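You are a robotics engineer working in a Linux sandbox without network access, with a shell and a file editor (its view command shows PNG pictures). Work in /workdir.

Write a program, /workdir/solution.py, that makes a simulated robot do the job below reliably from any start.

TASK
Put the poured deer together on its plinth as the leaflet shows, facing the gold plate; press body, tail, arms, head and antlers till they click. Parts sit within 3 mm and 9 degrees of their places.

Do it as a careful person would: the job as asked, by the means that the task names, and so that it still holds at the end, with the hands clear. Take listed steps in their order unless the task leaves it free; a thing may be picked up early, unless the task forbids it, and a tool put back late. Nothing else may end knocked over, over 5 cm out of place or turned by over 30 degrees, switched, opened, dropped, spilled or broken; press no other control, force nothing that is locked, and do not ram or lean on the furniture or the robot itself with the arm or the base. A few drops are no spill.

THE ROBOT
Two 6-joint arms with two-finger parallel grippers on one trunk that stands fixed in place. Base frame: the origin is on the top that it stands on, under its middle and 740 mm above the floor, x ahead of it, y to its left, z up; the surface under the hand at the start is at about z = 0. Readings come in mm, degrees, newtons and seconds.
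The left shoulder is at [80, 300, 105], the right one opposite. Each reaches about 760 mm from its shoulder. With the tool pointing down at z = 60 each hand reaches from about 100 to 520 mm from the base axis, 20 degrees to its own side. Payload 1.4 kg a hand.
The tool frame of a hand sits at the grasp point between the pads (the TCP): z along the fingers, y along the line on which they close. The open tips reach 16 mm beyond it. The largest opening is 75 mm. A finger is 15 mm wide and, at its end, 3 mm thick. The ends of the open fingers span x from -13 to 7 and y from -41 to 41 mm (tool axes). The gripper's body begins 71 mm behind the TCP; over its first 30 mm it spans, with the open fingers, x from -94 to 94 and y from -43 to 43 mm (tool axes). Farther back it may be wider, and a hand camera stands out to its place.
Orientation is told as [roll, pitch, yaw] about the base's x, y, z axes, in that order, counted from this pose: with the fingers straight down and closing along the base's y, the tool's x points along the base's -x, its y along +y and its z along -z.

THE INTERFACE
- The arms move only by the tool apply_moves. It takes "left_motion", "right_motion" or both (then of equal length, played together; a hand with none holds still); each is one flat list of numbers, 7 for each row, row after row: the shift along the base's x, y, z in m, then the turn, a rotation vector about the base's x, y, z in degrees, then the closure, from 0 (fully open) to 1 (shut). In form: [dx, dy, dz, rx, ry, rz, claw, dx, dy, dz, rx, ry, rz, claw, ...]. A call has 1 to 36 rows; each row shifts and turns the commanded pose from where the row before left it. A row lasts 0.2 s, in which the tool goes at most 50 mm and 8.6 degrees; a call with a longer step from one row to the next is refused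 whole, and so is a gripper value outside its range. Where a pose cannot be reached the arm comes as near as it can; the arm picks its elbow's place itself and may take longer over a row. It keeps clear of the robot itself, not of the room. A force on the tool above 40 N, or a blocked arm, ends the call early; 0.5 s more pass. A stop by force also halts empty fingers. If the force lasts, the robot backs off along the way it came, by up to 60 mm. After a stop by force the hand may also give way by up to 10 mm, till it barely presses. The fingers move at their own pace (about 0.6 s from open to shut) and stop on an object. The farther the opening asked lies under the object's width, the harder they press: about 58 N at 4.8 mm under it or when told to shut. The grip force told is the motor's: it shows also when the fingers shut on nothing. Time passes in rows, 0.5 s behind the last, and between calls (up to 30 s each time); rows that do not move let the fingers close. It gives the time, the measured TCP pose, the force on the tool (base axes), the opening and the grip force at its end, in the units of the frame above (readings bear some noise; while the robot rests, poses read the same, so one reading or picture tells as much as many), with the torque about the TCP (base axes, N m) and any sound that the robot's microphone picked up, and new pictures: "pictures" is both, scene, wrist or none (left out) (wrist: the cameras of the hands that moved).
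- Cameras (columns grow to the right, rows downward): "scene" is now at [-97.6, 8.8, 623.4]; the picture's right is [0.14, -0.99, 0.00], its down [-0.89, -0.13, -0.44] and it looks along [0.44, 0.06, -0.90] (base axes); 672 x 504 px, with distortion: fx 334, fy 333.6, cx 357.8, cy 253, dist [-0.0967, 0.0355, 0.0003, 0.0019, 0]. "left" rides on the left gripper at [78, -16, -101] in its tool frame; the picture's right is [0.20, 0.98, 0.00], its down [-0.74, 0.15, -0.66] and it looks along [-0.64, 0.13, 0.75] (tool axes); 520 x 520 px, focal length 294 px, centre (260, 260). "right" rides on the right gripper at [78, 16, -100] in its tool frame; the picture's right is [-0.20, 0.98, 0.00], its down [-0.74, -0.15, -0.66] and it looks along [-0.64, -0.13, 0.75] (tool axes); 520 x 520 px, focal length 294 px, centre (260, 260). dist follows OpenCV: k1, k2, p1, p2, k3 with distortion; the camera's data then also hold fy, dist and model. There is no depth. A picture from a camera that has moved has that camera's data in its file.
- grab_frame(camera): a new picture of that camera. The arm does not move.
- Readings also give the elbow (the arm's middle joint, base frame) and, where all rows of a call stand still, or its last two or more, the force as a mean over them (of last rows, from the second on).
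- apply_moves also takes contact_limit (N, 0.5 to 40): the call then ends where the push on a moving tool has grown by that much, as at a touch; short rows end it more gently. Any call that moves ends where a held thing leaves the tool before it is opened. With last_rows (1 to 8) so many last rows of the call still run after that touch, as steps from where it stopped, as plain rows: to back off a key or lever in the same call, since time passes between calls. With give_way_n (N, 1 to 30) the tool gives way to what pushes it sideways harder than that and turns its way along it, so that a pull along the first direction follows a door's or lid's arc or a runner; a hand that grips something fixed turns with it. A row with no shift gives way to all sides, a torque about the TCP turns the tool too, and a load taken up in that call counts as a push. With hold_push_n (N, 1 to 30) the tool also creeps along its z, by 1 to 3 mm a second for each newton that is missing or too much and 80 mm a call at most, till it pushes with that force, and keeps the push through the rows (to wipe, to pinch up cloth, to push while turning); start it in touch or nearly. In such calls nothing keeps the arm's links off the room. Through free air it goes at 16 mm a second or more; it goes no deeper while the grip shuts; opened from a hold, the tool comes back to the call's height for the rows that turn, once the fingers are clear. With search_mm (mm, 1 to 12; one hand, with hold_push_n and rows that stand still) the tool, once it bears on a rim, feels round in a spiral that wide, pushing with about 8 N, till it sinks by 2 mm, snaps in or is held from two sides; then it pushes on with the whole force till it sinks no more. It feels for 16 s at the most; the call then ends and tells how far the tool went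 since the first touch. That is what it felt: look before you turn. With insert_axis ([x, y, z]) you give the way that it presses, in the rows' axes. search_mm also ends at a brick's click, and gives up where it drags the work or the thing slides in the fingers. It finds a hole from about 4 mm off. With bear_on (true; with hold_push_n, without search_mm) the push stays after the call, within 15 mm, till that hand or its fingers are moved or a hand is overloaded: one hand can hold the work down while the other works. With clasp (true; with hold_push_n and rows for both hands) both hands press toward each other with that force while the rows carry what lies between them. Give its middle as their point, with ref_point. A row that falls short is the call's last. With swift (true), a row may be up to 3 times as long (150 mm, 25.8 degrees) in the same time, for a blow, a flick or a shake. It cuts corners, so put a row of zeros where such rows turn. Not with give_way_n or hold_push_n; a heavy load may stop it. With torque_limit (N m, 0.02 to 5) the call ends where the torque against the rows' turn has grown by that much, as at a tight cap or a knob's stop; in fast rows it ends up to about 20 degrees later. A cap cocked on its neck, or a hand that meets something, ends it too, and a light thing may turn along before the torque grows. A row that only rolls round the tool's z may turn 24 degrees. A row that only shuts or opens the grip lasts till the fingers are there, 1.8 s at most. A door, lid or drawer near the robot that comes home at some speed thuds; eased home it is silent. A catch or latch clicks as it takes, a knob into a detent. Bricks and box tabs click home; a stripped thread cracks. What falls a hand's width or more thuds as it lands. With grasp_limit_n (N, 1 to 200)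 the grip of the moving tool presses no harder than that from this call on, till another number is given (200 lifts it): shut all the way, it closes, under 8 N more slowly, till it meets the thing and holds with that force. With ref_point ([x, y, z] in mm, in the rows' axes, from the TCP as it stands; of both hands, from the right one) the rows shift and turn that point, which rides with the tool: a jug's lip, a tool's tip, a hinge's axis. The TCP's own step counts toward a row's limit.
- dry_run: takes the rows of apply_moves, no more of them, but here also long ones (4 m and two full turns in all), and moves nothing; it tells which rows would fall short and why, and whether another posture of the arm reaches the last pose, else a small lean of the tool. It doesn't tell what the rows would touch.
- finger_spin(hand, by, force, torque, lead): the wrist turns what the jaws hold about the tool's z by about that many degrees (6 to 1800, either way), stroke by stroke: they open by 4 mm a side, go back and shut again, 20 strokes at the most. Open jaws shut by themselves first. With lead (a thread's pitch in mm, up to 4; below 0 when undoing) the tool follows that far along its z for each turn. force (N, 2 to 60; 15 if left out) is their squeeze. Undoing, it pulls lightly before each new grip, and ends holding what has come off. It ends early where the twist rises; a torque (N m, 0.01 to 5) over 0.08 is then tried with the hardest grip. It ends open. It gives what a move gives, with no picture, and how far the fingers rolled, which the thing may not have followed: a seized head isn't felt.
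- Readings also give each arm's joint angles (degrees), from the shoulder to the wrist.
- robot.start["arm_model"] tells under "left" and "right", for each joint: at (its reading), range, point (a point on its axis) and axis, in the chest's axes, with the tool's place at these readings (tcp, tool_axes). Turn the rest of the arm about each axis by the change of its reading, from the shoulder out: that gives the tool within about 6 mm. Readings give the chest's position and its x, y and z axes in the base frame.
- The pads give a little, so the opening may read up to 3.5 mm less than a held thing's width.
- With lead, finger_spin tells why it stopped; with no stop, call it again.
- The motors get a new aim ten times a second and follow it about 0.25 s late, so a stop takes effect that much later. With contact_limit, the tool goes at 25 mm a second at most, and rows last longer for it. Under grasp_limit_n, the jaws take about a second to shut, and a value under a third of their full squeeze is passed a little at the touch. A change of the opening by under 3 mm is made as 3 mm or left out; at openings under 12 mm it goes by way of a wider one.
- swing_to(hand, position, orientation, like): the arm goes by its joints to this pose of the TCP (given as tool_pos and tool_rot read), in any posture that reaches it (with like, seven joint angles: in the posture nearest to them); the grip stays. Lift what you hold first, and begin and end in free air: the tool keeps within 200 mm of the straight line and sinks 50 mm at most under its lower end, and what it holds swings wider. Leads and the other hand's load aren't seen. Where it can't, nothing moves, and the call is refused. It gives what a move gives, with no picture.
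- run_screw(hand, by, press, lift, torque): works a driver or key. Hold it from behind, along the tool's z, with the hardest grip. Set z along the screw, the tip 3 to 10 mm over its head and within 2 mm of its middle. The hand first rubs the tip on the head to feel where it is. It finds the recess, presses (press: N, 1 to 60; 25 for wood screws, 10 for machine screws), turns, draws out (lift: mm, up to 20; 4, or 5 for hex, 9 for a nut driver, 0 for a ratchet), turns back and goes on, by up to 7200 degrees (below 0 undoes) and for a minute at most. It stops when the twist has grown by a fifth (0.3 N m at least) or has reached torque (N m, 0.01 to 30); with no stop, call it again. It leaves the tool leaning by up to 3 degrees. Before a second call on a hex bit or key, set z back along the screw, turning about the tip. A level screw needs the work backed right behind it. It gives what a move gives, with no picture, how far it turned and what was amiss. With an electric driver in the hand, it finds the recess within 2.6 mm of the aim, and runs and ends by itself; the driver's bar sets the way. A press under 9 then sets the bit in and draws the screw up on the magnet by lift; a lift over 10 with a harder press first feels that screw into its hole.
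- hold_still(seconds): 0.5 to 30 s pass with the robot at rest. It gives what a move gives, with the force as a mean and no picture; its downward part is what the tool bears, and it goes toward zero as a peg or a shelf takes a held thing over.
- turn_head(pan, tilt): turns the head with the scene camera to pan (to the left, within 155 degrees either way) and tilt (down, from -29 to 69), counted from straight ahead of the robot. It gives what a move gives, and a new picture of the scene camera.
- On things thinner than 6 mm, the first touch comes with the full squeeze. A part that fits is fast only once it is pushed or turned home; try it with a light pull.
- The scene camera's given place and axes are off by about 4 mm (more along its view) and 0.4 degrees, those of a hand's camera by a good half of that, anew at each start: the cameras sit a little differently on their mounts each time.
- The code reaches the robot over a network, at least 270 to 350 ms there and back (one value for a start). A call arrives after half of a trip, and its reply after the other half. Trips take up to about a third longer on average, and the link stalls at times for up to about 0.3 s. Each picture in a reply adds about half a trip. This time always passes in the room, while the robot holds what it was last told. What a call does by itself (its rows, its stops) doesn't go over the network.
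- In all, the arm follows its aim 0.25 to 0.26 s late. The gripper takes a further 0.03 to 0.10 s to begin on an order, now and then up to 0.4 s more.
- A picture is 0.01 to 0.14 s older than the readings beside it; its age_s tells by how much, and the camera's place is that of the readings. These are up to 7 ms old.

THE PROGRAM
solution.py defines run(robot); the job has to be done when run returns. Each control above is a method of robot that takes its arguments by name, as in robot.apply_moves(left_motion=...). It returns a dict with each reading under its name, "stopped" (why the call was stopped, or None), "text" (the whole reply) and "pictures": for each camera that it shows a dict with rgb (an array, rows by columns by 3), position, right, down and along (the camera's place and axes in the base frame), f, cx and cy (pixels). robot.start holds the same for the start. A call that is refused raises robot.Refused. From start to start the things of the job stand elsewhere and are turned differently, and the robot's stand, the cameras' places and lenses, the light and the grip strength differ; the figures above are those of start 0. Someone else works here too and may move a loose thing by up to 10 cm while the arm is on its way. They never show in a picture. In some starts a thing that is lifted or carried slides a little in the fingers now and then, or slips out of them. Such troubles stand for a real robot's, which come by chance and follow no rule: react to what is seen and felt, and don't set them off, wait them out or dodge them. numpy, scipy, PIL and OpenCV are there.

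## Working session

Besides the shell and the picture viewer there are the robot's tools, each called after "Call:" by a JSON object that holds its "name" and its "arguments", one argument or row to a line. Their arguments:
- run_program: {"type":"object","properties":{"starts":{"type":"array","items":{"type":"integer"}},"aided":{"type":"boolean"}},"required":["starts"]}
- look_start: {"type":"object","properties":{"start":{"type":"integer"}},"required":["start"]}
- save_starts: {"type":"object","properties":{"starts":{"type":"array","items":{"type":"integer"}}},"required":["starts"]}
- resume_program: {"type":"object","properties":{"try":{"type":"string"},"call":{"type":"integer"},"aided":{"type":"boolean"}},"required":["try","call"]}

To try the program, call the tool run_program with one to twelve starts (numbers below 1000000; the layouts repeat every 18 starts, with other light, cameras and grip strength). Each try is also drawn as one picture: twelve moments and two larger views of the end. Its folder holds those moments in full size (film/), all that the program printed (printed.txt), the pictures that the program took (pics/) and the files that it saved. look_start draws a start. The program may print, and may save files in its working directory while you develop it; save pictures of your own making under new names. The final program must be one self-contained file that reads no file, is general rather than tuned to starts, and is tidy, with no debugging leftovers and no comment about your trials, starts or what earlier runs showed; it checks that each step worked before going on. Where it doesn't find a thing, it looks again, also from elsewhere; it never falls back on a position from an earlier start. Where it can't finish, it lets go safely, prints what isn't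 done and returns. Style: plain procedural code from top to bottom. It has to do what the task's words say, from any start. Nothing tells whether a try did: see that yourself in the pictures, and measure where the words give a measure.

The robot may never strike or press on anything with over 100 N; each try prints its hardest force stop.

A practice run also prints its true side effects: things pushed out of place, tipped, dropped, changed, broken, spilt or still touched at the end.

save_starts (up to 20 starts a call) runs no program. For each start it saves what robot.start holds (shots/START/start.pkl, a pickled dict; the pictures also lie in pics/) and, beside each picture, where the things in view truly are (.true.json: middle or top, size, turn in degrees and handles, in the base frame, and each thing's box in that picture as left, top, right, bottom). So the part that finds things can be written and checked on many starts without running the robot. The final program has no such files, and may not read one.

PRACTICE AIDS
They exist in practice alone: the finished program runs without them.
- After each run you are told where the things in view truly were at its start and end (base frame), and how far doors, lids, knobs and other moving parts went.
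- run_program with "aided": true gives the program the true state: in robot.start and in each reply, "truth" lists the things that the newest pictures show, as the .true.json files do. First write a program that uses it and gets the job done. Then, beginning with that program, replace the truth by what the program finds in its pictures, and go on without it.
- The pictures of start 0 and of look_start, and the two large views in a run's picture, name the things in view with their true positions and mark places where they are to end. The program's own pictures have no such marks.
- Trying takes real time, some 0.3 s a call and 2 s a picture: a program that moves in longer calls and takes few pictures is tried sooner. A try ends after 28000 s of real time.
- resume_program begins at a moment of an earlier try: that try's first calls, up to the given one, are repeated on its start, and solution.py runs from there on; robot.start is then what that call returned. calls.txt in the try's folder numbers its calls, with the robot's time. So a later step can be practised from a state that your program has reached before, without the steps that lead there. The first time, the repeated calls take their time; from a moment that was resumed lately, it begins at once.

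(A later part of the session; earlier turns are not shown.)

```bash
cd /workdir && cat src/50_room.py src/52_finding.py src/55_grasps.py
```

```text
# ---------------------------------------------------------------- keeping clear

BOOTH = (790, 670)


def distance_field(shape):
    """A grid of distances from a shape, below zero inside it."""
    step = max(2.0, np.ptp(shape["corners"], axis=0).max() / 70)
    low, high = shape["corners"].min(0) - 14, shape["corners"].max(0) + 14 + step
    grid = np.stack(np.meshgrid(*[np.arange(a, b, step) for a, b in zip(low, high)], indexing="ij"), -1).astype(np.float32)
    values = np.full(grid.shape[:3], np.inf, np.float32)
    for piece in shape["pieces"]:
        if piece["planes"] is not None:
            planes = piece["planes"].astype(np.float32)
            for layer, points in zip(values, grid):
                np.minimum(layer, (points @ planes[:, :3].T + planes[:, 3]).max(-1), out=layer)
    return {"low": low, "high": grid[-1, -1, -1], "step": step, "values": values}


FIELDS = {name: distance_field(shape) for name, shape in {**SHAPES, "finger": FINGERS[1], "wrist": WRIST}.items()}


def distance_to(name, local):
    """How far points [n, 3] in a shape's own frame are from it."""
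    field = FIELDS[name]
    inside = np.clip(local, field["low"], field["high"])
    near = map_coordinates(field["values"], ((inside - field["low"]) / field["step"]).T, order=1, mode="nearest")
    return np.where(near > 0, np.hypot(near, np.linalg.norm(local - inside, axis=1)), near)


def carried(T, balls):
    """Balls [m, 4] or [n, m, 4] as the poses T[n] place them."""
    centres = balls[..., :3] @ T[:, :3, :3].transpose(0, 2, 1) + T[:, None, :3, 3]
    return np.concatenate([centres, np.broadcast_to(balls[..., 3:], centres.shape[:2] + (1,))], -1)


def link_balls(hand, q):
    shoulder, elbow, forearm_end, wrist = np.moveaxis(arm_points(hand, q)[0], 1, 0)
    knuckle = elbow + 60 * (about(2, -SIDE[hand] * q[:, 0]) @ about(1, q[:, 1] + q[:, 2] - 90))[..., 2]
    chain = [(shoulder + (elbow - shoulder) * t, 46) for t in (0.3, 0.55, 0.8)] + [(elbow, 55), (knuckle, 55)]
    chain += [(knuckle + (forearm_end - knuckle) * t, 46) for t in (0.25, 0.5, 0.75, 1)]
    return np.stack([np.c_[centre, np.full(len(q), radius)] for centre, radius in chain], 1)


def arm_balls(hand, q, width):
    """Balls [n, m, 4] that fill an arm at the joint angles q[n], with one opening or one for each."""
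    shut = hand_balls(hand, 0)
    balls = shut + np.reshape(width, (-1, 1, 1)) * (hand_balls(hand, 1) - shut)
    balls = np.concatenate([carried(tool_at(hand, q), balls), link_balls(hand, q)], 1)
    return carried(base_error(hand, arm_error(hand))[None], balls.reshape(-1, 4)).reshape(balls.shape)


def gaps_to_things(balls, poses, far=25.0):
    """For each set of balls, the least gap to the table and to the things at poses; far at most."""
    centres, radii = balls[..., :3].reshape(-1, 3), balls[..., 3].ravel()
    gaps = np.minimum(centres[:, 2] - radii, far)
    for name, pose in poses.items():
        corners = apply(pose, SHAPES[name]["corners"])
        low, high = corners.min(0) - far, corners.max(0) + far
        near = np.flatnonzero(centres[:, 2] - radii < high[2])
        near = near[((centres[near] + radii[near, None] > low) & (centres[near] - radii[near, None] < high)).all(1)]
        if len(near):
            gaps[near] = np.minimum(gaps[near], distance_to(name, apply(inverse(pose), centres[near])) - radii[near])
    return gaps.reshape(balls.shape[:2]).min(1)


def gaps_to_fixtures(hand, balls):
    """The least gap to the booth's walls, the head's pole and the feet of the arms, less a safe margin."""
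    x, y, z, radius = np.moveaxis(balls, -1, 0)
    gaps = np.minimum(np.minimum(BOOTH[0] - x, BOOTH[1] - np.abs(y)), np.hypot(x, y) - np.where(z < 110, 65, 50))
    for foot in HANDS:
        off = np.hypot(np.hypot(x - arm_base(foot)[0], y - arm_base(foot)[1]), np.maximum(z - 105, 0))
        gaps = np.minimum(gaps, np.where(radius > 45, np.inf, off - 55) if foot == hand else off - 68)
    return (gaps - radius).min(1)


def gaps_to_hand(balls, width):
    """For each set of balls, given in a tool's frame, the least gap to that hand."""
    x, y, z, radius = np.moveaxis(balls, -1, 0)
    beside = np.stack([x, np.abs(y) - np.reshape(width, (-1, 1)) / 2, z], -1)
    gaps = np.minimum(distance_to("finger", beside.reshape(-1, 3)), distance_to("wrist", balls[..., :3].reshape(-1, 3)) - 6)
    return (gaps.reshape(x.shape) - radius).min(1)


def gaps_to_arm(balls, hand, q, width):
    """For each set of balls, the least gap to an arm at the joint angles q[n] or q[1]."""
    T = base_error(hand, arm_error(hand)) @ tool_at(hand, q)
    gaps = gaps_to_hand(carried(np.linalg.inv(T), balls), width)
    for link in np.moveaxis(link_balls(hand, q), 1, 0):
        off = np.linalg.norm(balls[..., :3] - link[:, None, :3], axis=-1) - balls[..., 3] - link[:, 3:]
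        gaps = np.minimum(gaps, off.min(1) - 12)
    return gaps


def padded(balls):
    """The balls with a margin that grows with their size."""
    return np.concatenate([balls[..., :3], balls[..., 3:] + 0.25 * np.minimum(balls[..., 3:], 20)], -1)


def joints_now(hand):
    return joints_at(hand, pose_of(hand))


def balls_now(hand):
    return arm_balls(hand, joints_now(hand)[None], hands[hand]["width"])[0]


def held_by(hand):
    return next((name for name in things if things[name]["on"] == hand), None)


def free_gaps(hand, q, width):
    """At each of the joint angles q[n], the least gap between the arm with its load and all else, as things stand."""
    balls, load = padded(arm_balls(hand, q, width)), held_by(hand)
    if load:
        points = apply(things[load]["pose"], skin(load)[::max(len(skin(load)) // 150, 1)])
        T = base_error(hand, arm_error(hand)) @ tool_at(hand, q)
        balls = np.concatenate([balls, carried(T, np.c_[points, np.full(len(points), 0.5)])], 1)
    return np.minimum.reduce([gaps_to_things(balls, poses_without(load)), gaps_to_fixtures(hand, balls),
                              gaps_to_arm(balls, other(hand), joints_now(other(hand))[None], hands[other(hand)]["width"])])
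# ---------------------------------------------------------------- finding things


def paint(image, view, points, value, origin=(0, 0)):
    """Fill the outline of points that are given in the camera's frame."""
    if points[:, 2].min() > 10:
        hull = cv2.convexHull((project(view, points) - origin).astype(np.float32))
        outward = hull - hull.mean(0)
        hull -= 0.5 * outward / np.maximum(np.linalg.norm(outward, axis=-1, keepdims=True), 1)
        cv2.fillConvexPoly(image, np.round(hull * 8).astype(np.int32), value, shift=3)


def open_pixels(view, name):
    """1 where neither the robot nor another known thing is in the picture, else 0."""
    back, taken = inverse(view["pose"]), np.zeros(view["rgb"].shape[:2], np.uint8)
    for other_name, pose in poses_without(name).items():
        if other_name != "rack" or kind_of(name) not in PEGGED or not view.get("on rack"):
            corners = apply(back @ pose, SHAPES[other_name]["corners"])
            for piece in SHAPES[other_name]["pieces"]:
                paint(taken, view, corners[piece["index"]], 1)
    for hand in HANDS:
        for shape, _, T in fingers_of(hand):
            corners = apply(back @ pose_of(hand) @ T, shape["corners"])
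            for piece in shape["pieces"]:
                paint(taken, view, corners[piece["index"]], 1)
        for *centre, radius in np.vstack([balls_now(hand)[2 * len(FINGER_BALLS):], (*arm_base(hand), 50)]):
            centre = apply(back, centre)
            if centre[2] > 1.5 * radius and np.hypot(*centre[:2]) < 1.6 * centre[2]:
                size = radius * view["focal"][0] / centre[2]
                cv2.circle(taken, tuple(np.round(project(view, centre)).astype(int).tolist()), int(size), 1, -1)
    return 1.0 - cv2.dilate(taken, np.ones((3, 3), np.uint8)).astype(np.float32)


def evidence_for(view, name):
    """For each colour of a thing, how far each pixel speaks for it (up to 0.5) or against it."""
    free = open_pixels(view, name)
    colours = dict.fromkeys(piece["colour"] for piece in SHAPES[name]["pieces"] if piece["colour"] != "steel")
    likes = {colour: likeness(view["rgb"], colour or colour_of(name)) for colour in colours}
    if "white" in likes:
        grey = view["rgb"].max(2)
        around = cv2.medianBlur(np.clip(grey * 128, 0, 255).astype(np.uint8), 51) / 128
        likes["white"] = np.clip(likes["white"] * 3, 0, 1) * np.clip((grey / (around + 0.02) - 1) / 0.2, 0, 1)
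    return {colour: (free * (like - 0.5) * (1 if colour else -1)).astype(np.float32) for colour, like in likes.items()}


def colour_fit(view, evidence, name, pose, radius):
    """How well a thing at pose explains the picture's colours when shifted by up to radius pixels: gain, area, shift."""
    shape, T = SHAPES[name], inverse(view["pose"]) @ pose
    corners = apply(T, shape["corners"])
    pixels = project(view, corners)
    low, high = np.floor(pixels.min(0)).astype(int), np.ceil(pixels.max(0)).astype(int) + 1
    size = np.array(view["rgb"].shape[1::-1])
    if corners[:, 2].min() < 20 or (high < 0).any() or (low > size).any() or (high - low).max() > 700:
        return -np.inf, 1, np.zeros(2)
    colours, eye = list(evidence), inverse(T)[:3, 3]
    labels = np.zeros((high - low)[::-1], np.uint8)
    main = [piece for piece in shape["pieces"] if piece["colour"] == colours[0]]
    under, over = [], []
    for piece in shape["pieces"]:
        if piece["colour"] in colours[1:]:
            nearest = shape["corners"][piece["index"][np.argmin(corners[piece["index"], 2])]][None]
            enter, leave = ray_span(main[0]["planes"], eye, nearest)
            (under if enter[0] < min(leave[0], 1 - 2 / np.linalg.norm(eye)) else over).append(piece)
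    for piece in under + main + over:
        paint(labels, view, corners[piece["index"]], colours.index(piece["colour"]) + 1, low)
    gain = 0
    for number, colour in enumerate(colours):
        window = cv2.warpAffine(evidence[colour], np.c_[np.eye(2), radius - low], tuple((high - low + 2 * radius).tolist()))
        gain = gain + cv2.matchTemplate(window, (labels == number + 1).astype(np.float32), cv2.TM_CCORR)
    _, best, _, at = cv2.minMaxLoc(gain)
    return best, max((labels > 0).sum(), 1), np.array(at) - radius


def shifted_to(view, name, pose, pixel):
    """The pose slid along the table until the thing's middle shows at the pixel."""
    middle = middle_of(name, pose)
    return frame(pixel_at_height(view, pixel, middle[2]) - middle) @ pose


def fit_on_table(view, evidence, name, poses, radius):
    """The best of the poses, each slid to where it fits best: gain, area and pose."""
    fits = [(*colour_fit(view, evidence, name, pose, radius), pose) for pose in poses]
    gain, area, shift, pose = max(fits, key=lambda fit: fit[0])
    pixel = project(view, apply(inverse(view["pose"]), middle_of(name, pose)))
    return gain, area, shifted_to(view, name, pose, pixel + shift)


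def turned(name, pose, angle):
    middle = middle_of(name, pose)
    return frame(middle) @ standing(0, 0, 0, angle) @ frame(-middle) @ pose


def sightings(view, name, fallen=False):
    """Poses on the table that would explain a patch of the thing's colour, with their merit (0 to 1), best first."""
    evidence, found = evidence_for(view, name), []
    main = evidence[colour_of(name)]
    patches = cv2.morphologyEx((main > 0.05).astype(np.uint8), cv2.MORPH_CLOSE, np.ones((3, 3), np.uint8))
    count, labels, stats, centres = cv2.connectedComponentsWithStats(patches)
    rests = [rest_pose(name, up) for up in RESTS.get(kind_of(name), [UP])]
    for patch in np.argsort(-stats[1:, cv2.CC_STAT_AREA])[:12] + 1:
        first = shifted_to(view, name, rests[0], centres[patch])
        x, y, _ = middle_of(name, first)
        area = colour_fit(view, evidence, name, first, 0)[1]
        on_table = 20 < x < BOOTH[0] and abs(y) < BOOTH[1] and min(np.hypot(x, y), np.hypot(x - 60, abs(y) - 300)) > 70
        if not on_table or not 0.25 < stats[patch, cv2.CC_STAT_AREA] / area < 4:
            continue
        radius, fits = int(0.25 * np.sqrt(area)) + 2, []
        for rest in rests:
            pose = shifted_to(view, name, rest, centres[patch])
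            for angles, within in ((range(0, 360, 60), 2 * radius), (range(0, 360, 15), radius), ((0, -4, 4, -8, 8), 3)):
                round_about = kind_of(name) == "leg" and abs(rest[2, 2]) > 0.9
                poses = [pose] if round_about else [turned(name, pose, angle) for angle in angles]
                gain, area, pose = fit_on_table(view, evidence, name, poses, within)
            for length in (30, 30, 30, 12) if name == "rack" else ():
                gain, area, pose = fit_on_table(view, evidence, name, [pose @ standing(x, 0) for x in (0, -length, length)], 4)
            unusual = rest[2, 2] < 0.99 and kind_of(name) not in PEGGED
            fits.append((gain * (1 - unusual * (0.02 if fallen else 0.25)), area, pose))
        gain, area, pose = max(fits, key=lambda fit: fit[0])
        found.append((2 * gain / max(area, (area + stats[patch, cv2.CC_STAT_AREA]) / 2), pose))
    return sorted(found, key=lambda sighting: -sighting[0])


def sighting_on_rack(view, name):
    """The post and turn in the rack that best explain the part's colour, with their merit."""
    view = {**view, "on rack": True}
    evidence, rack = evidence_for(view, name), pose_of("rack")
    fits = [(*colour_fit(view, evidence, name, rack @ pose, 2)[:2], pose) for pose in post_poses(name)]
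    gain, area, pose = max(fits, key=lambda fit: fit[0])
    return 2 * gain / area, pose


def sighting_of_leaflet(view):
    """The pose at which the rim of the leaflet lies best on edges of the picture, and its merit."""
    grey = np.log(cv2.GaussianBlur(view["rgb"].mean(2), (0, 0), 1.0))
    slopes = np.dstack(np.gradient(grey)[::-1]) * open_pixels(view, "leaflet")[..., None]
    corners = SHAPES["leaflet"]["corners"][[0, 4, 5, 1]]
    rim = np.vstack([np.linspace(a, b, 14)[1:-1] for a, b in zip(corners, np.roll(corners, -1, 0))])
    best, steps = np.array([600.0, 0, -90]), (np.arange(-200, 201, 6), np.arange(-480, 481, 6), np.arange(-36, 37, 2))
    for blur in (1.5, 0.5):
        strength = cv2.GaussianBlur(np.clip(np.abs(slopes) / 0.025, 0, 1).astype(np.float32), (0, 0), blur)
        spots, fits = np.array(list(product(best[0] + steps[0], best[1] + steps[1], [0]))), []
        for yaw in best[2] + steps[2]:
            points = apply(inverse(view["pose"]), spots[:, None] + rim @ about(2, yaw).T)
            met = cv2.remap(strength, project(view, points).astype(np.float32), None, cv2.INTER_LINEAR).reshape(len(spots), 4, -1, 2)
            merit = (met[:, ::2, :, 1].mean((1, 2)) + met[:, 1::2, :, 0].mean((1, 2))) / 2
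            fits.append((merit.max(), np.r_[spots[merit.argmax(), :2], yaw]))
        merit, best = max(fits, key=lambda fit: fit[0])
        steps = (np.arange(-8, 9, 2), np.arange(-8, 9, 2), np.arange(-2, 2.1, 0.5))
    return merit, standing(*best[:2], 0, best[2])
# ---------------------------------------------------------------- grasps


def fan(*azimuths, lean=0):
    """Closing lines across an axis that leans from z toward x; each is the y axis of a frame."""
    return [about(1, lean) @ about(2, azimuth - 90) for azimuth in azimuths]


# Where a thing may be pinched: the point, the lines along which the fingers may close, and what speaks against that pinch.
ALL_ROUND = fan(*range(0, 180, 15))
PINCHES = {
    "plinth": [((0, 0, 48), fan(0), 0)],
    "leg": [((0, 0, 20), ALL_ROUND, 0)],
    "body": [((0, 0, 55), ALL_ROUND, 0), ((0, 0, 30), fan(90), 0.5)],
    "tail": [((0, 3.8, 11), ALL_ROUND, 0), ((0, 3.8, 11), fan(0, lean=20) + fan(0, lean=-20), 0.5)],
    "arm": [((6.3, 0, 5.5), fan(90), 0), ((6.3, 0, 5.5), fan(78, 102), 1), ((20.6, 0, -12.5), fan(90), 1),
            ((21.8, 0, -17), fan(0, 15, -15, 35, -35, lean=-14.8), 1), ((22.8, 0, -21), fan(0, 15, -15, lean=-14.8), 1.5),
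            ((16, 0, -11.5), fan(0, lean=66), 3)],
    "collar": [((0, 0, 7), ALL_ROUND, 0)],
    "head": [((0, 0, 18), [about(0, slant) for slant in (0, 12, -12)], 0), ((0, 0, 18), fan(0), 1)],
    "antler": [((3, 0, 17), fan(90), 0), ((0, 0, 7.5), ALL_ROUND, 0.5), ((6, 0, 31), fan(90), 1), ((13, 0, 23.5), fan(90), 2),
               ((0, 0, -5), fan(90), 1.5)],
}
PAD_SPOTS = ((-1, 0, 12), (-2, 0, 6))


@cache
def skin(name, spacing=1.3):
    """Points spread over the surface of a thing."""
    shape, chance, points = SHAPES[name], np.random.default_rng(0), []
    for piece in shape["pieces"]:
        if piece["planes"] is not None:
            corners = shape["corners"][piece["index"]]
            faces = corners[ConvexHull(corners).simplices]
            area = np.linalg.norm(np.cross(faces[:, 1] - faces[:, 0], faces[:, 2] - faces[:, 0]), axis=1) / 2
            chosen = chance.choice(len(faces), int(area.sum() / spacing ** 2), p=area / area.sum())
            points += [corners, np.einsum("nk,nkd->nd", chance.dirichlet((1, 1, 1), len(chosen)), faces[chosen])]
    return np.vstack(points)


def pinch(points):
    """Where the two pads meet a part's skin (tool's frame), and how steeply it slopes there."""
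    x, y, z = points.T
    front, back, inner = (np.interp(-z, -FINGER_CUTS[:, 0], column) for column in FINGER_CUTS.T[1:4])
    inside = np.minimum(np.minimum(FINGER_CUTS[0, 0] - z, front - x), (x - back) * 0.75)
    if (inside > 1.2).sum() < 10 or z.min() < -48:
        return None
    touches, slope = [], 0
    for side in BOTH:
        out = side * y - inner
        touches.append(points[(inside > 0) & (out > out[inside > 0].max() - 0.15)].mean(0))
        slope = max(slope, (out[inside > -1.2].max() - out[inside > 1.2].max()) / 2.4)
    return touches, slope


@cache
def grasps_of(name):
    """Poses of the tool in a part's frame, with the part's width there and a cost."""
    points, found = skin(name), []
    for point, lines, dislike in PINCHES[kind_of(name)]:
        tilts = np.arange(-180, 180, 7.5 if name == "collar" else 15 if len(lines) > 5 else 10)
        for line, tilt, flip, spot in product(lines, tilts, (0, 180), PAD_SPOTS):
            R = line @ about(1, tilt) @ FINGERS_DOWN @ about(2, flip)
            G = frame(point - R @ spot, R)
            met = pinch(apply(inverse(G), points))
            if met is None:
                continue
            (a, b), slope = met
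            askew = np.hypot(*(b - a)[::2]) / (b - a)[1]
            if slope < 0.4 and askew < 0.4 and (b - a)[1] < 66 and np.hypot(*((a + b) / 2 - spot)[::2]) < 12:
                found.append((G @ frame((0, (a + b)[1] / 2, 0)), (b - a)[1], dislike + 4 * slope + 4 * askew))
    return tuple(np.array(column) for column in zip(*found))
```

```bash
cd /workdir && cat src/60_plans.py src/70_moves.py
```

```text
# ---------------------------------------------------------------- choosing how to bring a part

BACK_OFF, FINGER_GAP, LIFT, FIRM_PUSH = 28, 3.5, 15, 32
TOLLS = {None: 5.0, "rack": 8.0, "hand": 6.0}


def room_at(hand, q):
    return joint_room(q - arm_error(hand)[ZEROS])


def tightness(room, gap):
    """The cost of working with so many degrees to the joints' stops and so many mm to other things."""
    costs = np.maximum(12 - room, 0) ** 2 / 40 + 3 * np.maximum(3 - room, 0)
    costs = costs + np.maximum(4 - gap, 0) ** 2 / 5 + 12 * np.maximum(0.5 - gap, 0)
    return np.where((room > -1) & (gap > -0.6), costs, np.inf)


def lift_for(name):
    """How far a part has to be lifted to come free."""
    return MOUTH[kind_of(name)] + 6 if things[name]["on"] in things else LIFT


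def stance_costs(hand, name, poses, grasps, widths, lift, wanted=True):
    """What it costs to take or leave a part at each of the poses with each wanted grasp; inf where that can't be done."""
    costs = np.full((len(poses), len(grasps)), np.inf)
    T = np.array(poses)[:, None] @ grasps[None]
    lowest = T[..., 2, 3] + 15 * T[..., 2, 2] - np.abs(T[..., 2, 1]) * (widths / 2 + FINGER_GAP)
    k, g = np.nonzero((T[..., 2, 2] < 0.1) & (lowest > 1) & wanted)
    T = T[k, g]
    q = np.stack([joints_at(hand, S) for S in (T, raised(T, lift), backed(T, BACK_OFF / 2), backed(T, BACK_OFF))], 1)
    room, gap, around = room_at(hand, q).min(1), np.full(len(T), 25.0), poses_without(name)
    for station in range(4):
        left = np.flatnonzero(np.isfinite(tightness(room, gap)))
        for some in (left[i:i + 2000] for i in range(0, len(left), 2000)):
            balls = padded(arm_balls(hand, q[some, station], widths[g[some]] + 2 * FINGER_GAP * (station != 1)))
            gap[some] = np.minimum.reduce([gap[some], gaps_to_things(balls, around, 8), gaps_to_fixtures(hand, balls)])
    costs[k, g] = tightness(room, gap) + (np.degrees(np.arccos(np.clip(-T[:, 2, 2], -1, 1))) / 45) ** 2
    return costs


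def pressing_costs(hand, name, grasps):
    """What speaks against pressing a part home with each grasp: a wrist that can't bear it, or a pinch far from the peg."""
    q = joints_at(hand, pose_of(PLACES[name][0]) @ PLACES[name][1] @ grasps)
    aside = np.linalg.norm((grasps @ (-1.5, 0, 9, 1))[:, :2], axis=1)
    return np.maximum(FIRM_PUSH - hardest_push(hand, q, np.linalg.inv(grasps)[:, :3, 3]), 0) / 3 + np.maximum(aside - 12, 0)


def final_costs(hand, name, grasps, widths, early=True):
    """The poses on its host in which a part may be let go (early: before it clicks), and what each costs with each grasp."""
    (host, pose), kind = PLACES[name], kind_of(name)
    poses = [pose @ standing(0, 0, 0, yaw) for yaw in range(0, 360 if kind == "leg" else 1, 15)]
    if early and kind != "leg":
        poses.append(raised(pose, CATCH.get(kind, 2.5)))
    costs = stance_costs(hand, name, [pose_of(host) @ pose for pose in poses], grasps, widths, MOUTH[kind] + 6)
    if kind in CATCH:
        costs[0] += pressing_costs(hand, name, grasps)
    if kind != "leg":
        costs[1:] += 2.5
    return poses, costs


def free_spots(name):
    """Clear spots on the table: one between the arms and one before each."""
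    grid = np.array(list(product(range(150, 440, 15), range(-390, 400, 15), [20])), float)
    gaps = np.min([distance_to(thing, apply(inverse(pose), grid)) for thing, pose in poses_without(name).items()], axis=0)
    gaps = np.minimum(gaps, np.hypot(grid[:, 0] - 60, np.abs(grid[:, 1]) - 300) - 70)
    needed = np.abs(SHAPES[name]["corners"][:, :2]).max() + 15
    spots = [np.argmax(np.minimum(gaps, needed + 50) - 0.25 * np.linalg.norm(grid[:, :2] - wish, axis=1))
             for wish in ((240, 0), (300, 200), (300, -200))]
    return [grid[i, :2] for i in dict.fromkeys(spots) if gaps[i] > needed]


def waiting_poses(name):
    """Where a part can be put down for a new grasp: pairs of a carrier and a pose on it."""
    rests = [rest_pose(name, up) for up in {"arm": RESTS["arm"], "antler": [], "tail": []}.get(kind_of(name), [UP])]
    poses = [(None, standing(*spot, 0, yaw) @ rest) for rest in rests for spot in free_spots(name) for yaw in range(0, 360, 20 * len(rests))]
    if kind_of(name) in PEGGED:
        taken = [things[part]["pose"][0, 3] for part in things if things[part]["on"] == "rack" and part != name]
        poses += [("rack", pose) for pose in post_poses(name) if all(abs(pose[0, 3] - x) > 20 for x in taken)]
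    return poses


def passing_costs(giver, grasps, widths, giving, taking):
    """What it costs to pass a part from each of the grasps giving to each of the grasps taking, as far as the hands go."""
    costs = np.full((len(giving), len(taking)), np.inf)
    between = np.linalg.inv(grasps[giving])[:, None] @ grasps[taking][None]
    a, b = np.nonzero(between[..., 2, 2] < 0.5)
    shut = padded(hand_balls(other(giver), 0))
    spread = hand_balls(other(giver), 1) - hand_balls(other(giver), 0)
    gap = np.full(len(a), 25.0)
    for giver_back, taker_back in ((0, 0), (0, 14), (14, 0)):
        left = np.flatnonzero(gap > 1.5)
        for some in (left[i:i + 2000] for i in range(0, len(left), 2000)):
            T = raised(backed(between[a[some], b[some]], taker_back), giver_back)
            balls = shut + (widths[taking[b[some]], None, None] + 2 * FINGER_GAP * (giver_back == 0)) * spread
            gap[some] = np.minimum(gap[some], gaps_to_hand(carried(T, balls), widths[giving[a[some]]] + 2 * FINGER_GAP * (giver_back > 0)))
    costs[a, b] = np.where(gap > 1.5, tightness(90, gap - 1), np.inf)
    return costs


@cache
def meeting_candidates():
    chance, T = np.random.default_rng(0), np.tile(np.eye(4), (20000, 1, 1))
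    T[:, :3, :3] = Rotation.random(len(T), random_state=chance).as_matrix()
    T[:, :3, 3] = chance.uniform((170, -200, 70), (480, 200, 300), (len(T), 3))
    return T


def meeting_pose(name, giver, holds, widths):
    """A pose of the part at which both hands can work freely; holds and widths are the giver's, then the taker's."""
    poses, room = meeting_candidates(), np.full(len(meeting_candidates()), 25.0)
    pair = list(zip((giver, other(giver)), holds, widths))
    for (hand, grasp, _), back in product(pair, (0, 45)):
        room = np.minimum(room, room_at(hand, joints_at(hand, backed(poses @ grasp, back))))
        poses, room = poses[room > 6], room[room > 6]
    poses, room = poses[:600], room[:600]
    if not len(poses):
        return None
    gap, around = np.full(len(poses), 30.0), poses_without(name)
    for (hand, grasp, width), (partner, its_grasp, its_width) in (pair, pair[::-1]):
        for back in (0, 45):
            balls = padded(arm_balls(hand, joints_at(hand, backed(poses @ grasp, back)), width + 2 * FINGER_GAP))
            apart = gaps_to_arm(balls[:, -12:], partner, joints_at(partner, poses @ its_grasp), its_width)
            gap = np.minimum.reduce([gap, gaps_to_things(balls, around, 30), gaps_to_fixtures(hand, balls), apart + 10])
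    over = np.min([np.linalg.norm(poses[:, :2, 3] - pose[:2, 3], axis=1) for pose in around.values()], axis=0)
    costs = np.where(gap > 12, -room / 8 - gap / 12 + poses[:, 2, 3] / 120 - np.minimum(over, 90) / 90, np.inf)
    return poses[costs.argmin()] if np.isfinite(costs.min()) else None


def cheapest(costs, count):
    order = np.argsort(costs)[:count]
    return order[np.isfinite(costs[order])]


def shunning_costs(hand, grasps, shunned):
    """Grasps that are like those of plans that failed cost more."""
    return sum(3.0 * (np.abs(grasps - plan["grasp"])[:, :3, :3].max((1, 2)) < 0.3) for plan in shunned if plan["hand"] == hand)


def misfit(name, pose=None):
    """How far a part is from its place: mm aside, mm too high, and degrees."""
    pose = pose_of(name) if pose is None else pose
    step = difference(pose, pose_of(PLACES[name][0]) @ PLACES[name][1])
    angle = angle_between(pose[:3, 2], UP) if kind_of(name) == "leg" else np.linalg.norm(step[3:])
    return np.hypot(*step[:2]), step[2], angle


def plan_press(name, shunned):
    """The best hand and grasp for pressing home a part that stands in its place."""
    grasps, widths, dislike = grasps_of(name)
    costs = np.array([stance_costs(hand, name, [pose_of(name)], grasps, widths, -misfit(name)[1])[0] + dislike
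                      + 2 * pressing_costs(hand, name, grasps) + shunning_costs(hand, grasps, shunned) for hand in HANDS])
    side, number = np.unravel_index(costs.argmin(), costs.shape)
    if np.isfinite(costs.min()):
        return {"hand": HANDS[side], "grasp": grasps[number], "width": widths[number], "cost": costs.min()}
    return None


def plan_carry(name, shunned):
    """The cheapest way to bring a part to its place. Gives its first carry: hand, grasp, and where the part goes next."""
    grasps, widths, dislike = grasps_of(name)
    holder, host = things[name]["on"], PLACES[name][0]
    if holder in HANDS:
        grasps = np.concatenate([grasps, [inverse(things[name]["pose"])]])
        widths, dislike = np.r_[widths, things[name]["width"]], np.r_[dislike, np.inf]
        start = {hand: np.r_[np.full(len(dislike) - 1, np.inf), 0 if hand == holder else np.inf] for hand in HANDS}
    else:
        start = {hand: stance_costs(hand, name, [pose_of(name)], grasps, widths, lift_for(name))[0] + dislike for hand in HANDS}
    start = {hand: start[hand] + shunning_costs(hand, grasps, shunned) for hand in HANDS}

    # For each hand and grasp: what the rest of the way costs, and what comes next on it.
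    to_go = {hand: np.full(len(grasps), np.inf) for hand in HANDS}
    onward = {hand: [None] * len(grasps) for hand in HANDS}

    def offer(hand, numbers, costs, moves):
        if costs.size:
            for number, cost, move in zip(numbers, costs.min(1), costs.argmin(1)):
                if cost < to_go[hand][number]:
                    to_go[hand][number], onward[hand][number] = cost, moves[move]

    def best_cost():
        return min((start[hand] + to_go[hand]).min() for hand in HANDS)

    every = np.arange(len(grasps))
    for hand in HANDS:
        finals, costs = final_costs(hand, name, grasps, widths)
        offer(hand, every, (costs + shunning_costs(hand, grasps, shunned)).T, [{"to": host, "pose": pose} for pose in finals])
    stops, stance = waiting_poses(name), {}
    for depth in range(3):
        if best_cost() < min(TOLLS.values()) * (depth + 1) + 1.5:
            break
        ahead = {hand: to_go[hand] + dislike + shunning_costs(hand, grasps, shunned) for hand in HANDS}
        for hand in HANDS:
            if depth < 2:
                wanted = np.isfinite(start[hand]) | np.isfinite(ahead[hand]) | (depth > 0)
                stance[hand] = stance_costs(hand, name, [pose_of(on) @ pose for on, pose in stops], grasps, widths, LIFT, wanted)
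        after = np.min([(stance[hand] + ahead[hand]).min(1) for hand in HANDS], axis=0) + [TOLLS[on] for on, _ in stops]
        for hand in HANDS:
            offer(hand, every, stance[hand].T + after, [{"to": on, "pose": pose} for on, pose in stops])
            giving, taking = cheapest(start[hand], 80), cheapest(ahead[other(hand)], 40 if depth == 0 else 400)
            if depth == 0 and kind_of(name) in PEGGED:
                giving = np.union1d(giving, cheapest(dislike, 1200))
            costs = passing_costs(hand, grasps, widths, giving, taking) + ahead[other(hand)][taking] + TOLLS["hand"]
            offer(hand, giving, costs, [{"to": other(hand), "hold": grasps[g], "span": widths[g]} for g in taking])

    for _ in range(30):
        if not np.isfinite(best_cost()):
            break
        hand = min(HANDS, key=lambda hand: (start[hand] + to_go[hand]).min())
        number = np.argmin(start[hand] + to_go[hand])
        plan = {"hand": hand, "grasp": grasps[number], "width": widths[number], "cost": best_cost(), **onward[hand][number]}
        if plan["to"] in HANDS:
            plan["pose"] = meeting_pose(name, hand, (plan["grasp"], plan["hold"]), (plan["width"], plan["span"]))
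        if plan["pose"] is not None:
            return plan
        start[hand][number] = np.inf
    return None


def assembly_cost(plinth):
    """What it would cost to bring home the parts that are hard to reach, with the plinth at that pose."""
    as_they_are, cost = dict(things), 0
    things["plinth"] = {"on": None, "pose": plinth}
    for name, (host, pose) in PLACES.items():
        if kind_of(name) in CATCH:
            grasps, widths, dislike = grasps_of(name)
            cost += min(20, *((final_costs(hand, name, grasps, widths, early=False)[1] + dislike).min() for hand in HANDS))
        things[name] = {"on": host, "pose": pose}
    things.clear()
    things.update(as_they_are)
    return cost


def plan_plinth():
    """Where the arms can hardly build on the plinth as it stands: a carry that shifts and turns it a little. Else None."""
    grasps, widths, _ = grasps_of("plinth")
    start, around = pose_of("plinth"), poses_without("plinth")
    rim = np.c_[ring(8, 53), np.zeros(48)]
    least_gap = min(gaps_to_things(carried(start[None], rim + (0, 0, 22, 0)), around, 30)[0], 20)
    taking = {hand: stance_costs(hand, "plinth", [start], grasps, widths, LIFT)[0] for hand in HANDS}
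    best, least = None, assembly_cost(start) - 6
    for angle, yaw in product(range(0, 360, 45), (-22, 0, 22)) if least > 8 else ():
        pose = frame(about(2, angle) @ (38, 0, 0)) @ start @ standing(0, 0, 0, yaw)
        if gaps_to_things(carried(pose[None], rim + (0, 0, 22, 0)), around, 30)[0] < least_gap:
            continue
        costs = np.array([taking[hand] + stance_costs(hand, "plinth", [pose], grasps, widths, LIFT)[0] for hand in HANDS])
        cost = assembly_cost(pose) + costs.min() / 2 if np.isfinite(costs.min()) else np.inf
        if cost < least:
            side, number = np.unravel_index(costs.argmin(), costs.shape)
            best, least = {"hand": HANDS[side], "grasp": grasps[number], "width": widths[number], "to": None, "pose": pose}, cost
    return best
# ---------------------------------------------------------------- moving

ROW_MM, ROW_DEGREES, MOST_ROWS, OPENING = 36, 7, 36, 75
PARKED = np.array([-55.0, -25, 100, 60, 90, 0])
REST = np.zeros(6)


class Trouble(Exception):
    """A step did not work as it should."""


def row(hand, step):
    return [float(x) for x in (*np.divide(step[:3], 1000), *step[3:], hands[hand]["closure"])]


def motion(hand, steps):
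    return {hand + "_motion": [x for step in steps for x in row(hand, step)]}


def mark_fallen(name):
    """Guess that a part lies on the table under where it was."""
    x, y, _ = middle_of(name, pose_of(name))
    things[name].update(fallen=True, fell_from=pose_of(name))
    place_thing(name, None, standing(x, y) @ rest_pose(name, RESTS.get(kind_of(name), [UP])[0]), np.ones(6))


def play(robot, **order):
    """Play rows, and note what the robot then reads, has heard and still holds."""
    try:
        reply = robot.apply_moves(**order)
    except robot.Refused as refusal:
        raise Trouble(f"a move was refused: {refusal}") from None
    belief["clicks"] += "snap" in str(reply.get("heard"))
    for hand in HANDS:
        hands[hand]["read"], hands[hand]["width"] = read_pose(reply, hand), reply[hand + "_grip_width"]
    for hand in HANDS:
        name = held_by(hand)
        if name and hands[hand]["width"] < 1.5:
            mark_fallen(name)
            raise Trouble(f"the {name} has slipped out of the {hand} hand")
    return reply


def drive(robot, hand, steps, **options):
    """Play rows that each shift and turn the hand by one of the steps."""
    return play(robot, **motion(hand, steps), **options)


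def steps_through(poses):
    return [difference(b, a) for a, b in zip(poses, poses[1:])]


def steps_along(hand, q):
    """The steps from the hand's present pose through the true joint angles q[n]."""
    return steps_through([hands[hand]["read"]] + [reading_at(hand, angles) for angles in q])


def follow(robot, hand, q):
    """Move through the joint angles q[n] in free air."""
    for first in range(0, len(q), MOST_ROWS):
        stretch = q[first:first + MOST_ROWS]
        reply = drive(robot, hand, steps_along(hand, stretch))
        short = np.linalg.norm(difference(reading_at(hand, stretch[-1]), hands[hand]["read"]))
        if reply["stopped"] or "out of reach" in reply["text"] and short > 4:
            raise Trouble(f"the {hand} arm stopped on its way: {reply['stopped'] or 'out of reach'}")


def joint_line(hand, a, b, mm, degrees):
    """Joint angles from after a up to b, in even steps no longer than so many mm and degrees at the tool."""
    T = tool_at(hand, np.linspace(a, b, 9))
    shift = np.linalg.norm(np.diff(T[:, :3, 3], axis=0), axis=1).max()
    swing = Rotation.from_matrix(T[1:, :3, :3] @ T[:-1, :3, :3].transpose(0, 2, 1)).magnitude().max()
    return np.linspace(a, b, int(8 * max(shift / mm, np.degrees(swing) / degrees)) + 2)[1:]


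def straight_line(hand, T, mm):
    """Joint angles that take the tool straight to T in steps no longer than mm."""
    start = pose_of(hand)
    way = difference(T, start)
    count = int(max(np.linalg.norm(way[:3]) / mm, np.linalg.norm(way[3:]) / min(mm / 2, ROW_DEGREES))) + 1
    q = joints_at(hand, np.array([nudged(start, way * i / count) for i in range(1, count + 1)]))
    if room_at(hand, q[-1]) < -6:
        raise Trouble(f"the {hand} arm does not reach that far")
    return q


def glide(robot, hand, T, mm=10):
    follow(robot, hand, straight_line(hand, T, mm))


def settle(robot, hand, T, within=0.35):
    """Bring the tool to T in spite of the joints' friction."""
    for gain in (1, 1, 0.8, 0.8, 0.6, 0.6):
        miss = difference(T, pose_of(hand))
        if np.linalg.norm(miss * (1, 1, 0.5, 0.5, 0.5, 0.3)) < within:
            break
        glide(robot, hand, nudged(pose_of(hand), gain * miss), 5)


def set_opening(robot, hand, width):
    closure = float(np.clip(1 - width / OPENING, 0, 1))
    if closure != hands[hand]["closure"]:
        hands[hand]["closure"] = closure
        return drive(robot, hand, [REST])


def route(hand, goal):
    """The corners of a clear way in joint space from where the arm is to goal, or None."""
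    start, width = joints_now(hand), hands[hand]["width"]
    nodes = [start, goal]
    for q in (start, goal):
        T = base_error(hand, arm_error(hand)) @ tool_at(hand, q)
        nodes += [joints_at(hand, raised(backed(T, back), up)) for back, up in ((0, 25), (0, 60), (0, 120), (25, 0), (60, 0), (50, 60))]
        nodes += [q + (0, -lift, bend, 0, 0, 0) for lift, bend in ((8, 0), (20, 0), (20, 15), (40, 25))]
    spare = np.random.default_rng(0).uniform((-60, -40, 60, -10, 60, -60), (70, 20, 130, 75, 120, 60), (40, 6))
    nodes = np.vstack([nodes, PARKED, spare])
    gaps = free_gaps(hand, nodes, width)
    usable = (room_at(hand, nodes) > 2) & (gaps > np.minimum(gaps[:2].min() + 2, 12))
    usable[:2] = True
    nodes, gaps = nodes[usable], gaps[usable]
    lengths = np.linalg.norm((nodes[:, None] - nodes[None]) * (1, 1, 1, 0.6, 0.6, 0.3), axis=-1) + 8
    clear = set()
    for _ in range(150):
        before = dijkstra(lengths, indices=0, return_predecessors=True)[1]
        if before[1] < 0:
            break
        way = [1]
        while way[0]:
            way.insert(0, before[way[0]])
        for a, b in zip(way, way[1:]):
            if (a, b) not in clear:
                q = joint_line(hand, nodes[a], nodes[b], 7, 2.5)
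                gone = np.arange(1, len(q) + 1)
                needed = np.minimum(np.minimum(gaps[a] + gone, gaps[b] + gone[::-1] - 1) - 1.5, 12)
                if (free_gaps(hand, q, width) < needed).any():
                    lengths[a, b] = lengths[b, a] = np.inf
                    break
                clear.add((a, b))
        else:
            return nodes[way]
    return None


def travel(robot, hand, goal):
    """Take the arm to the joint angles goal on a way that is clear of everything."""
    if np.abs(goal - joints_now(hand)).max() < 1:
        return
    corners = route(hand, goal)
    if corners is None:
        raise Trouble(f"no clear way for the {hand} arm")
    rows = []
    for a, b in zip(corners, corners[1:]):
        q = np.vstack([a, joint_line(hand, a, b, ROW_MM, ROW_DEGREES)])
        rows += [0.7 * q[0] + 0.3 * q[1], *(q[:-1] + q[1:])[1:] / 2, 0.2 * q[-2] + 0.8 * q[-1], q[-1]]
    follow(robot, hand, rows)


def open_in_the_clear(robot, hand, width):
    """Change the opening where the fingers can't catch anything by it."""
    widths = np.linspace(hands[hand]["width"], width, 6)
    spots = [joints_now(hand) - (0, lift, 0, 0, 0, 0) for lift in (0, 8, 16, 30)]
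    clear = (q for q in spots if room_at(hand, q) > 0 and free_gaps(hand, np.tile(q, (6, 1)), widths).min() > 8)
    travel(robot, hand, next(clear, PARKED))
    set_opening(robot, hand, width)


def back_away(robot, hand):
    """Draw the fingers straight back until they are clear."""
    backs = np.arange(4, 80, 4)
    q = joints_at(hand, np.array([backed(pose_of(hand), back) for back in backs]))
    gaps = np.where(room_at(hand, q) > -2, free_gaps(hand, q, hands[hand]["width"]), -np.inf)
    possible = np.minimum.accumulate(np.where(backs > BACK_OFF, gaps, np.inf)) > 1
    best = np.argmax(np.where(possible, np.minimum(gaps, 13) + 100 * np.minimum(backs, BACK_OFF), -np.inf))
    glide(robot, hand, backed(pose_of(hand), backs[best]), 7)


def park(robot, *arms):
    """Take arms out of the way, in an order in which they get past each other."""
    arms = [hand for hand in arms if np.abs(PARKED - joints_now(hand)).max() > 10]
    if len(arms) == 2 and route(arms[0], PARKED) is None:
        arms.reverse()
    for hand in arms:
        travel(robot, hand, PARKED)
```

```bash
cd /workdir && cat src/75_looking.py
```

```text
# ---------------------------------------------------------------- looking

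ON_TABLE = ("rack", "plinth", "body", "head", "first leg", "second leg", "collar", "orange arm", "green arm")
IN_RACK = ("gold antler", "blue antler", "tail")
SEEN_WELL, LEAST_MERIT = 0.6, 0.33
HELD_DOUBT = np.array([1, 0.4, 1, 2, 3, 2])
MOVED_DOUBT = np.array([3, 3, 0, 0, 0, 3])


@cache
def view_candidates(aside):
    """Turns of a camera, each with a downward ray that passes above the fingers in its picture, and a distance factor."""
    chance, count = np.random.default_rng(0), 60000
    R = Rotation.random(count, random_state=chance).as_matrix()
    spots = np.c_[chance.uniform((-0.55, -0.3), (0.55, 0), (count, 2)) * aside + (0, -0.33), np.ones(count)]
    rays = np.einsum("nij,nj->ni", R, spots / np.linalg.norm(spots, axis=1, keepdims=True))
    down = rays[:, 2] < -0.2
    return R[down], rays[down], chance.uniform(1, 1.8, down.sum())


def viewing_joints(hand, point, distance, dislike, subjects=(), partner_at=()):
    """Joint angles at which a hand's camera has a free view of the point, from a direction that is little disliked."""
    R, rays, far = view_candidates(len(partner_at) > 0)
    cameras = np.tile(np.eye(4), (len(rays), 1, 1))
    cameras[:, :3, :3], cameras[:, :3, 3] = R, point - rays * distance * far[:, None]
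    q = joints_at(hand, cameras @ inverse(hands[hand]["mount"]))
    room, partner = room_at(hand, q), other(hand)
    costs = dislike(rays) + 2.5 * far + np.abs(q - joints_now(hand)).max(1) / 200 - np.minimum(room, 20) / 40
    order = cheapest(np.where(room > 6, costs, np.inf), 2400)
    for some in (order[i:i + 200] for i in range(0, len(order), 200)):
        some = some[free_gaps(hand, q[some], hands[hand]["width"]) > 14]
        if not len(some):
            continue
        balls = padded(arm_balls(hand, q[some], hands[hand]["width"]))
        sight = point - rays[some, None] * np.arange(24, 130, 5)[:, None]
        sight = np.concatenate([sight, np.full(sight.shape[:2] + (1,), 3.0)], -1)
        gaps = gaps_to_things(sight, poses_without(*subjects))
        gaps = np.minimum(gaps, gaps_to_arm(sight, partner, joints_now(partner)[None], hands[partner]["width"]))
        for angles in partner_at:
            for part, margin in ((balls[:, :2 * len(FINGER_BALLS)], 26), (balls[:, 2 * len(FINGER_BALLS):], 34)):
                gaps = np.minimum(gaps, gaps_to_arm(part, partner, angles[None], hands[partner]["width"] + 2 * FINGER_GAP) - margin)
        if (gaps > 0).any():
            return q[some[np.argmax(gaps > 0)]]
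    return None


def from_above(elevation):
    return lambda rays: ((np.degrees(np.arcsin(-rays[:, 2])) - elevation) / 20) ** 2


def hand_views(robot, *cameras):
    """Pictures of the hands' cameras, taken at rest."""
    reply = play(robot, **{hand + "_motion": row(hand, REST) for hand in cameras}, pictures="wrist")
    return {hand: {**make_view(reply["pictures"][hand]), "pose": pose_of((hand, "camera"))} for hand in cameras}


def scene_view(robot):
    return make_view(robot.grab_frame(camera="scene")["pictures"]["scene"])


def table_doubt(name, pose, spread):
    if things.get(name, {}).get("fallen"):
        return spread, spread, 4, 10, 10, 10
    upright = pose[2, 2] > 0.99 and kind_of(name) not in PEGGED
    return (spread, spread, 0.05, 0.05, 0.05, 6) if upright else (spread, spread, 1.5, 5, 5, 8)


def find_in(view, name, spread=10):
    """Put a loose thing where the picture's colours best speak for it. Tells whether they do anywhere."""
    options = [(merit, None, pose) for merit, pose in sightings(view, name, things.get(name, {}).get("fallen", False))]
    if name in IN_RACK and "rack" in things:
        merit, pose = sighting_on_rack(view, name)
        options = [option for option in options if things.get(name, {}).get("fallen")] + [(merit + 0.45, "rack", pose)]
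    merit, on, pose = max(options, key=lambda option: option[0], default=(0, None, None))
    if merit < LEAST_MERIT:
        return False
    place_thing(name, on, pose, (0.5, 0.5, 0.3, 2.5, 2.5, 3) if on else table_doubt(name, pose, spread))
    return True


def study(views, reach=330):
    """Update the belief from hand pictures. Tells for each thing that was found which of its outline points were met."""
    eyes = [view["pose"][:3, 3] for view in views.values()]
    names = [name for name, pose in poses_without("leaflet").items() if np.linalg.norm(eyes - pose[:3, 3], axis=1).min() < reach]
    met = take_in(views, names + [hand for hand in views if not held_by(hand)])
    return {name: np.concatenate([hits for (_, thing), hits in met.items() if thing == name]) for _, name in met}


def study_both_ways(views, name):
    """Study pictures; a part whose back is much like its front is also tried turned round."""
    before, trials = copy_of_belief(), []
    for yaw in (0, 180) if name in ("body", "head") else (0,):
        return_to(before)
        things[name]["pose"] = things[name]["pose"] @ standing(0, 0, 0, yaw)
        seen = study(views)
        trials.append((np.sum(seen.get(name, 0) - SEEN_WELL), seen, copy_of_belief()))
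    _, seen, after = max(trials, key=lambda trial: trial[0])
    return_to(after)
    return seen


def seen_well(seen, name):
    return name in seen and seen[name].mean() > SEEN_WELL


def refit_held(view, hand, name):
    """Turn a part that may have slid in the fingers to where its colours show in the hand's picture."""
    view["pose"] = pose_of((hand, "camera"))
    evidence, pad = evidence_for(view, name), frame(PAD_SPOTS[0])
    poses = [pad @ frame(R=about(1, angle)) @ inverse(pad) @ things[name]["pose"] for angle in range(-50, 51, 10)]
    gains = [colour_fit(view, evidence, name, pose_of(hand) @ pose, 25)[0] for pose in poses]
    place_thing(name, hand, poses[np.argmax(gains)], (4, 0.5, 4, 3, 7, 3))


def look(robot, *cameras):
    """Take pictures with the hands' cameras and study them."""
    views = hand_views(robot, *cameras)
    loads = {hand: held_by(hand) for hand in cameras if held_by(hand)}
    for name in loads.values():
        add_doubt(name, 0.2 * HELD_DOUBT)
    seen = study(views)
    for hand, name in loads.items():
        if name not in seen:
            refit_held(views[hand], hand, name)
            seen = study(views)
    return seen


def expect(seen, *names):
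    for name in names:
        if name is not None and name not in seen:
            raise Trouble(f"the {name} is not where it should be")


def nearer_hand(point):
    return "left" if point[1] > 0 else "right"


def aim_camera(robot, point, distance, dislike, subjects=(), hand=None):
    """Bring a free hand's camera to bear on the point. Gives that hand."""
    for each in [hand] if hand else (nearer_hand(point), other(nearer_hand(point))):
        if held_by(each):
            continue
        if not held_by(other(each)):
            park(robot, other(each))
        q = viewing_joints(each, point, distance, dislike, subjects)
        if q is not None:
            travel(robot, each, q)
            return each
    raise Trouble("no camera gets a free view")


def close_view(robot, name, elevation, rays):
    """A hand's picture of where a thing is believed to be, from a direction unlike the rays, to which that is added."""
    def dislike(options):
        return from_above(elevation)(options) + sum(4 * np.maximum(options @ ray - 0.6, 0) for ray in rays)

    point = middle_of(name, pose_of(name))
    riders = [thing for thing in things if bottom_of(thing) == bottom_of(name)]
    hand = aim_camera(robot, point, {"rack": 270, "plinth": 200}.get(name, 165), dislike, riders)
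    view = hand_views(robot, hand)[hand]
    rays.append(unit(point - view["pose"][:3, 3]))
    return hand, view


def confirm(robot, name):
    """Tells whether a thing is about where it is believed to be."""
    rays = []
    for _ in range(2):
        hand, view = close_view(robot, name, 35, rays)
        add_doubt(bottom_of(name), MOVED_DOUBT)
        if seen_well(study({hand: view}), name):
            return True
    return False


def inspect(robot, name):
    """Look closely at where a loose thing is believed to be, until two views agree on how it lies. Tells whether they do."""
    rays = []
    for _ in range(4):
        before = pose_of(name)
        hand, view = close_view(robot, name, 55, rays)
        if things[name]["on"] == "rack":
            study({hand: view})
            view["pose"] = pose_of((hand, "camera"))
        if not find_in(view, name):
            if len(rays) > 1:
                break
        elif seen_well(study_both_ways({hand: view}, name), name) and lie_alike(name, before, pose_of(name)):
            return True
    return False


def lie_alike(name, a, b):
    step = difference(a, b)
    if kind_of(name) == "leg":
        step[3:] = angle_between(a[:3, 2], b[:3, 2])
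    if name == "rack":
        step[5] = wrapped(2 * step[5]) / 2
    return np.linalg.norm(step[:3]) < 30 and np.linalg.norm(step[3:]) < 25


def seek(robot, name):
    """Find a loose thing: where it was last seen, then with the head's camera, then with the hands' all over the table."""
    if name in IN_RACK and name not in things and "rack" in things:
        place_thing(name, "rack", post_poses(name)[4], np.ones(6))
    if name in things and inspect(robot, name):
        return
    park(robot, *[hand for hand in HANDS if not held_by(hand)])
    if find_in(scene_view(robot), name) and inspect(robot, name):
        return
    for x, y in ((300, 380), (180, 120), (430, 150), (430, -150), (180, -120), (300, -380)):
        hand = aim_camera(robot, np.array([x, y, 0.0]), 300, from_above(65))
        if find_in(hand_views(robot, hand)[hand], name) and inspect(robot, name):
            return
    raise Trouble(f"the {name} is nowhere to be seen")


def seek_with_load(robot, name):
    seek(robot, name)
    for part in [part for part in things if name == "rack" == things[part]["on"]]:
        seek(robot, part)


def check_table(robot):
    """Find anew the loose things that the head's camera does not see in their places."""
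    view = scene_view(robot)
    for name in [name for name in ON_TABLE if things[name]["on"] is None]:
        gain, area, _ = colour_fit(view, evidence_for(view, name), name, pose_of(name), 7)
        if -np.inf < gain < -0.15 * area:
            find_in(view, name)
            seek_with_load(robot, name)


def link_arms(robot):
    """Let both hands' cameras see one thing at the same time, which tells how the arms stand to each other."""
    for name in ("plinth", "head", "body"):
        seek(robot, name)
        for hand in HANDS:
            def dislike(rays):
                return from_above(45)(rays) + 3 * SIDE[hand] * rays[:, 1]

            q = viewing_joints(hand, middle_of(name, pose_of(name)), 220, dislike, [name])
            if q is not None and route(hand, q) is not None:
                travel(robot, hand, q)
        views, before = hand_views(robot, *HANDS), copy_of_belief()
        if find_in(views["left"], name, 15) and len(take_in(views, [name])) == 2:
            return
        return_to(before)


def survey(robot):
    """Find all the things, first from afar and then from close by."""
    start_belief(robot.start)
    take_in({hand: make_view(robot.start["pictures"][hand]) for hand in HANDS}, HANDS)
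    view = make_view(robot.start["pictures"]["scene"])
    for parked in (False, True):
        place_thing("leaflet", None, sighting_of_leaflet(view)[1], np.zeros(6))
        for name in ON_TABLE + IN_RACK:
            find_in(view, name)
        if not parked:
            park(robot, *HANDS)
            things.clear()
            view = scene_view(robot)
    link_arms(robot)
    for name in sorted(ON_TABLE + IN_RACK, key=lambda name: (name in IN_RACK, name not in things, name in things and pose_of(name)[1, 3])):
        seek(robot, name)
```

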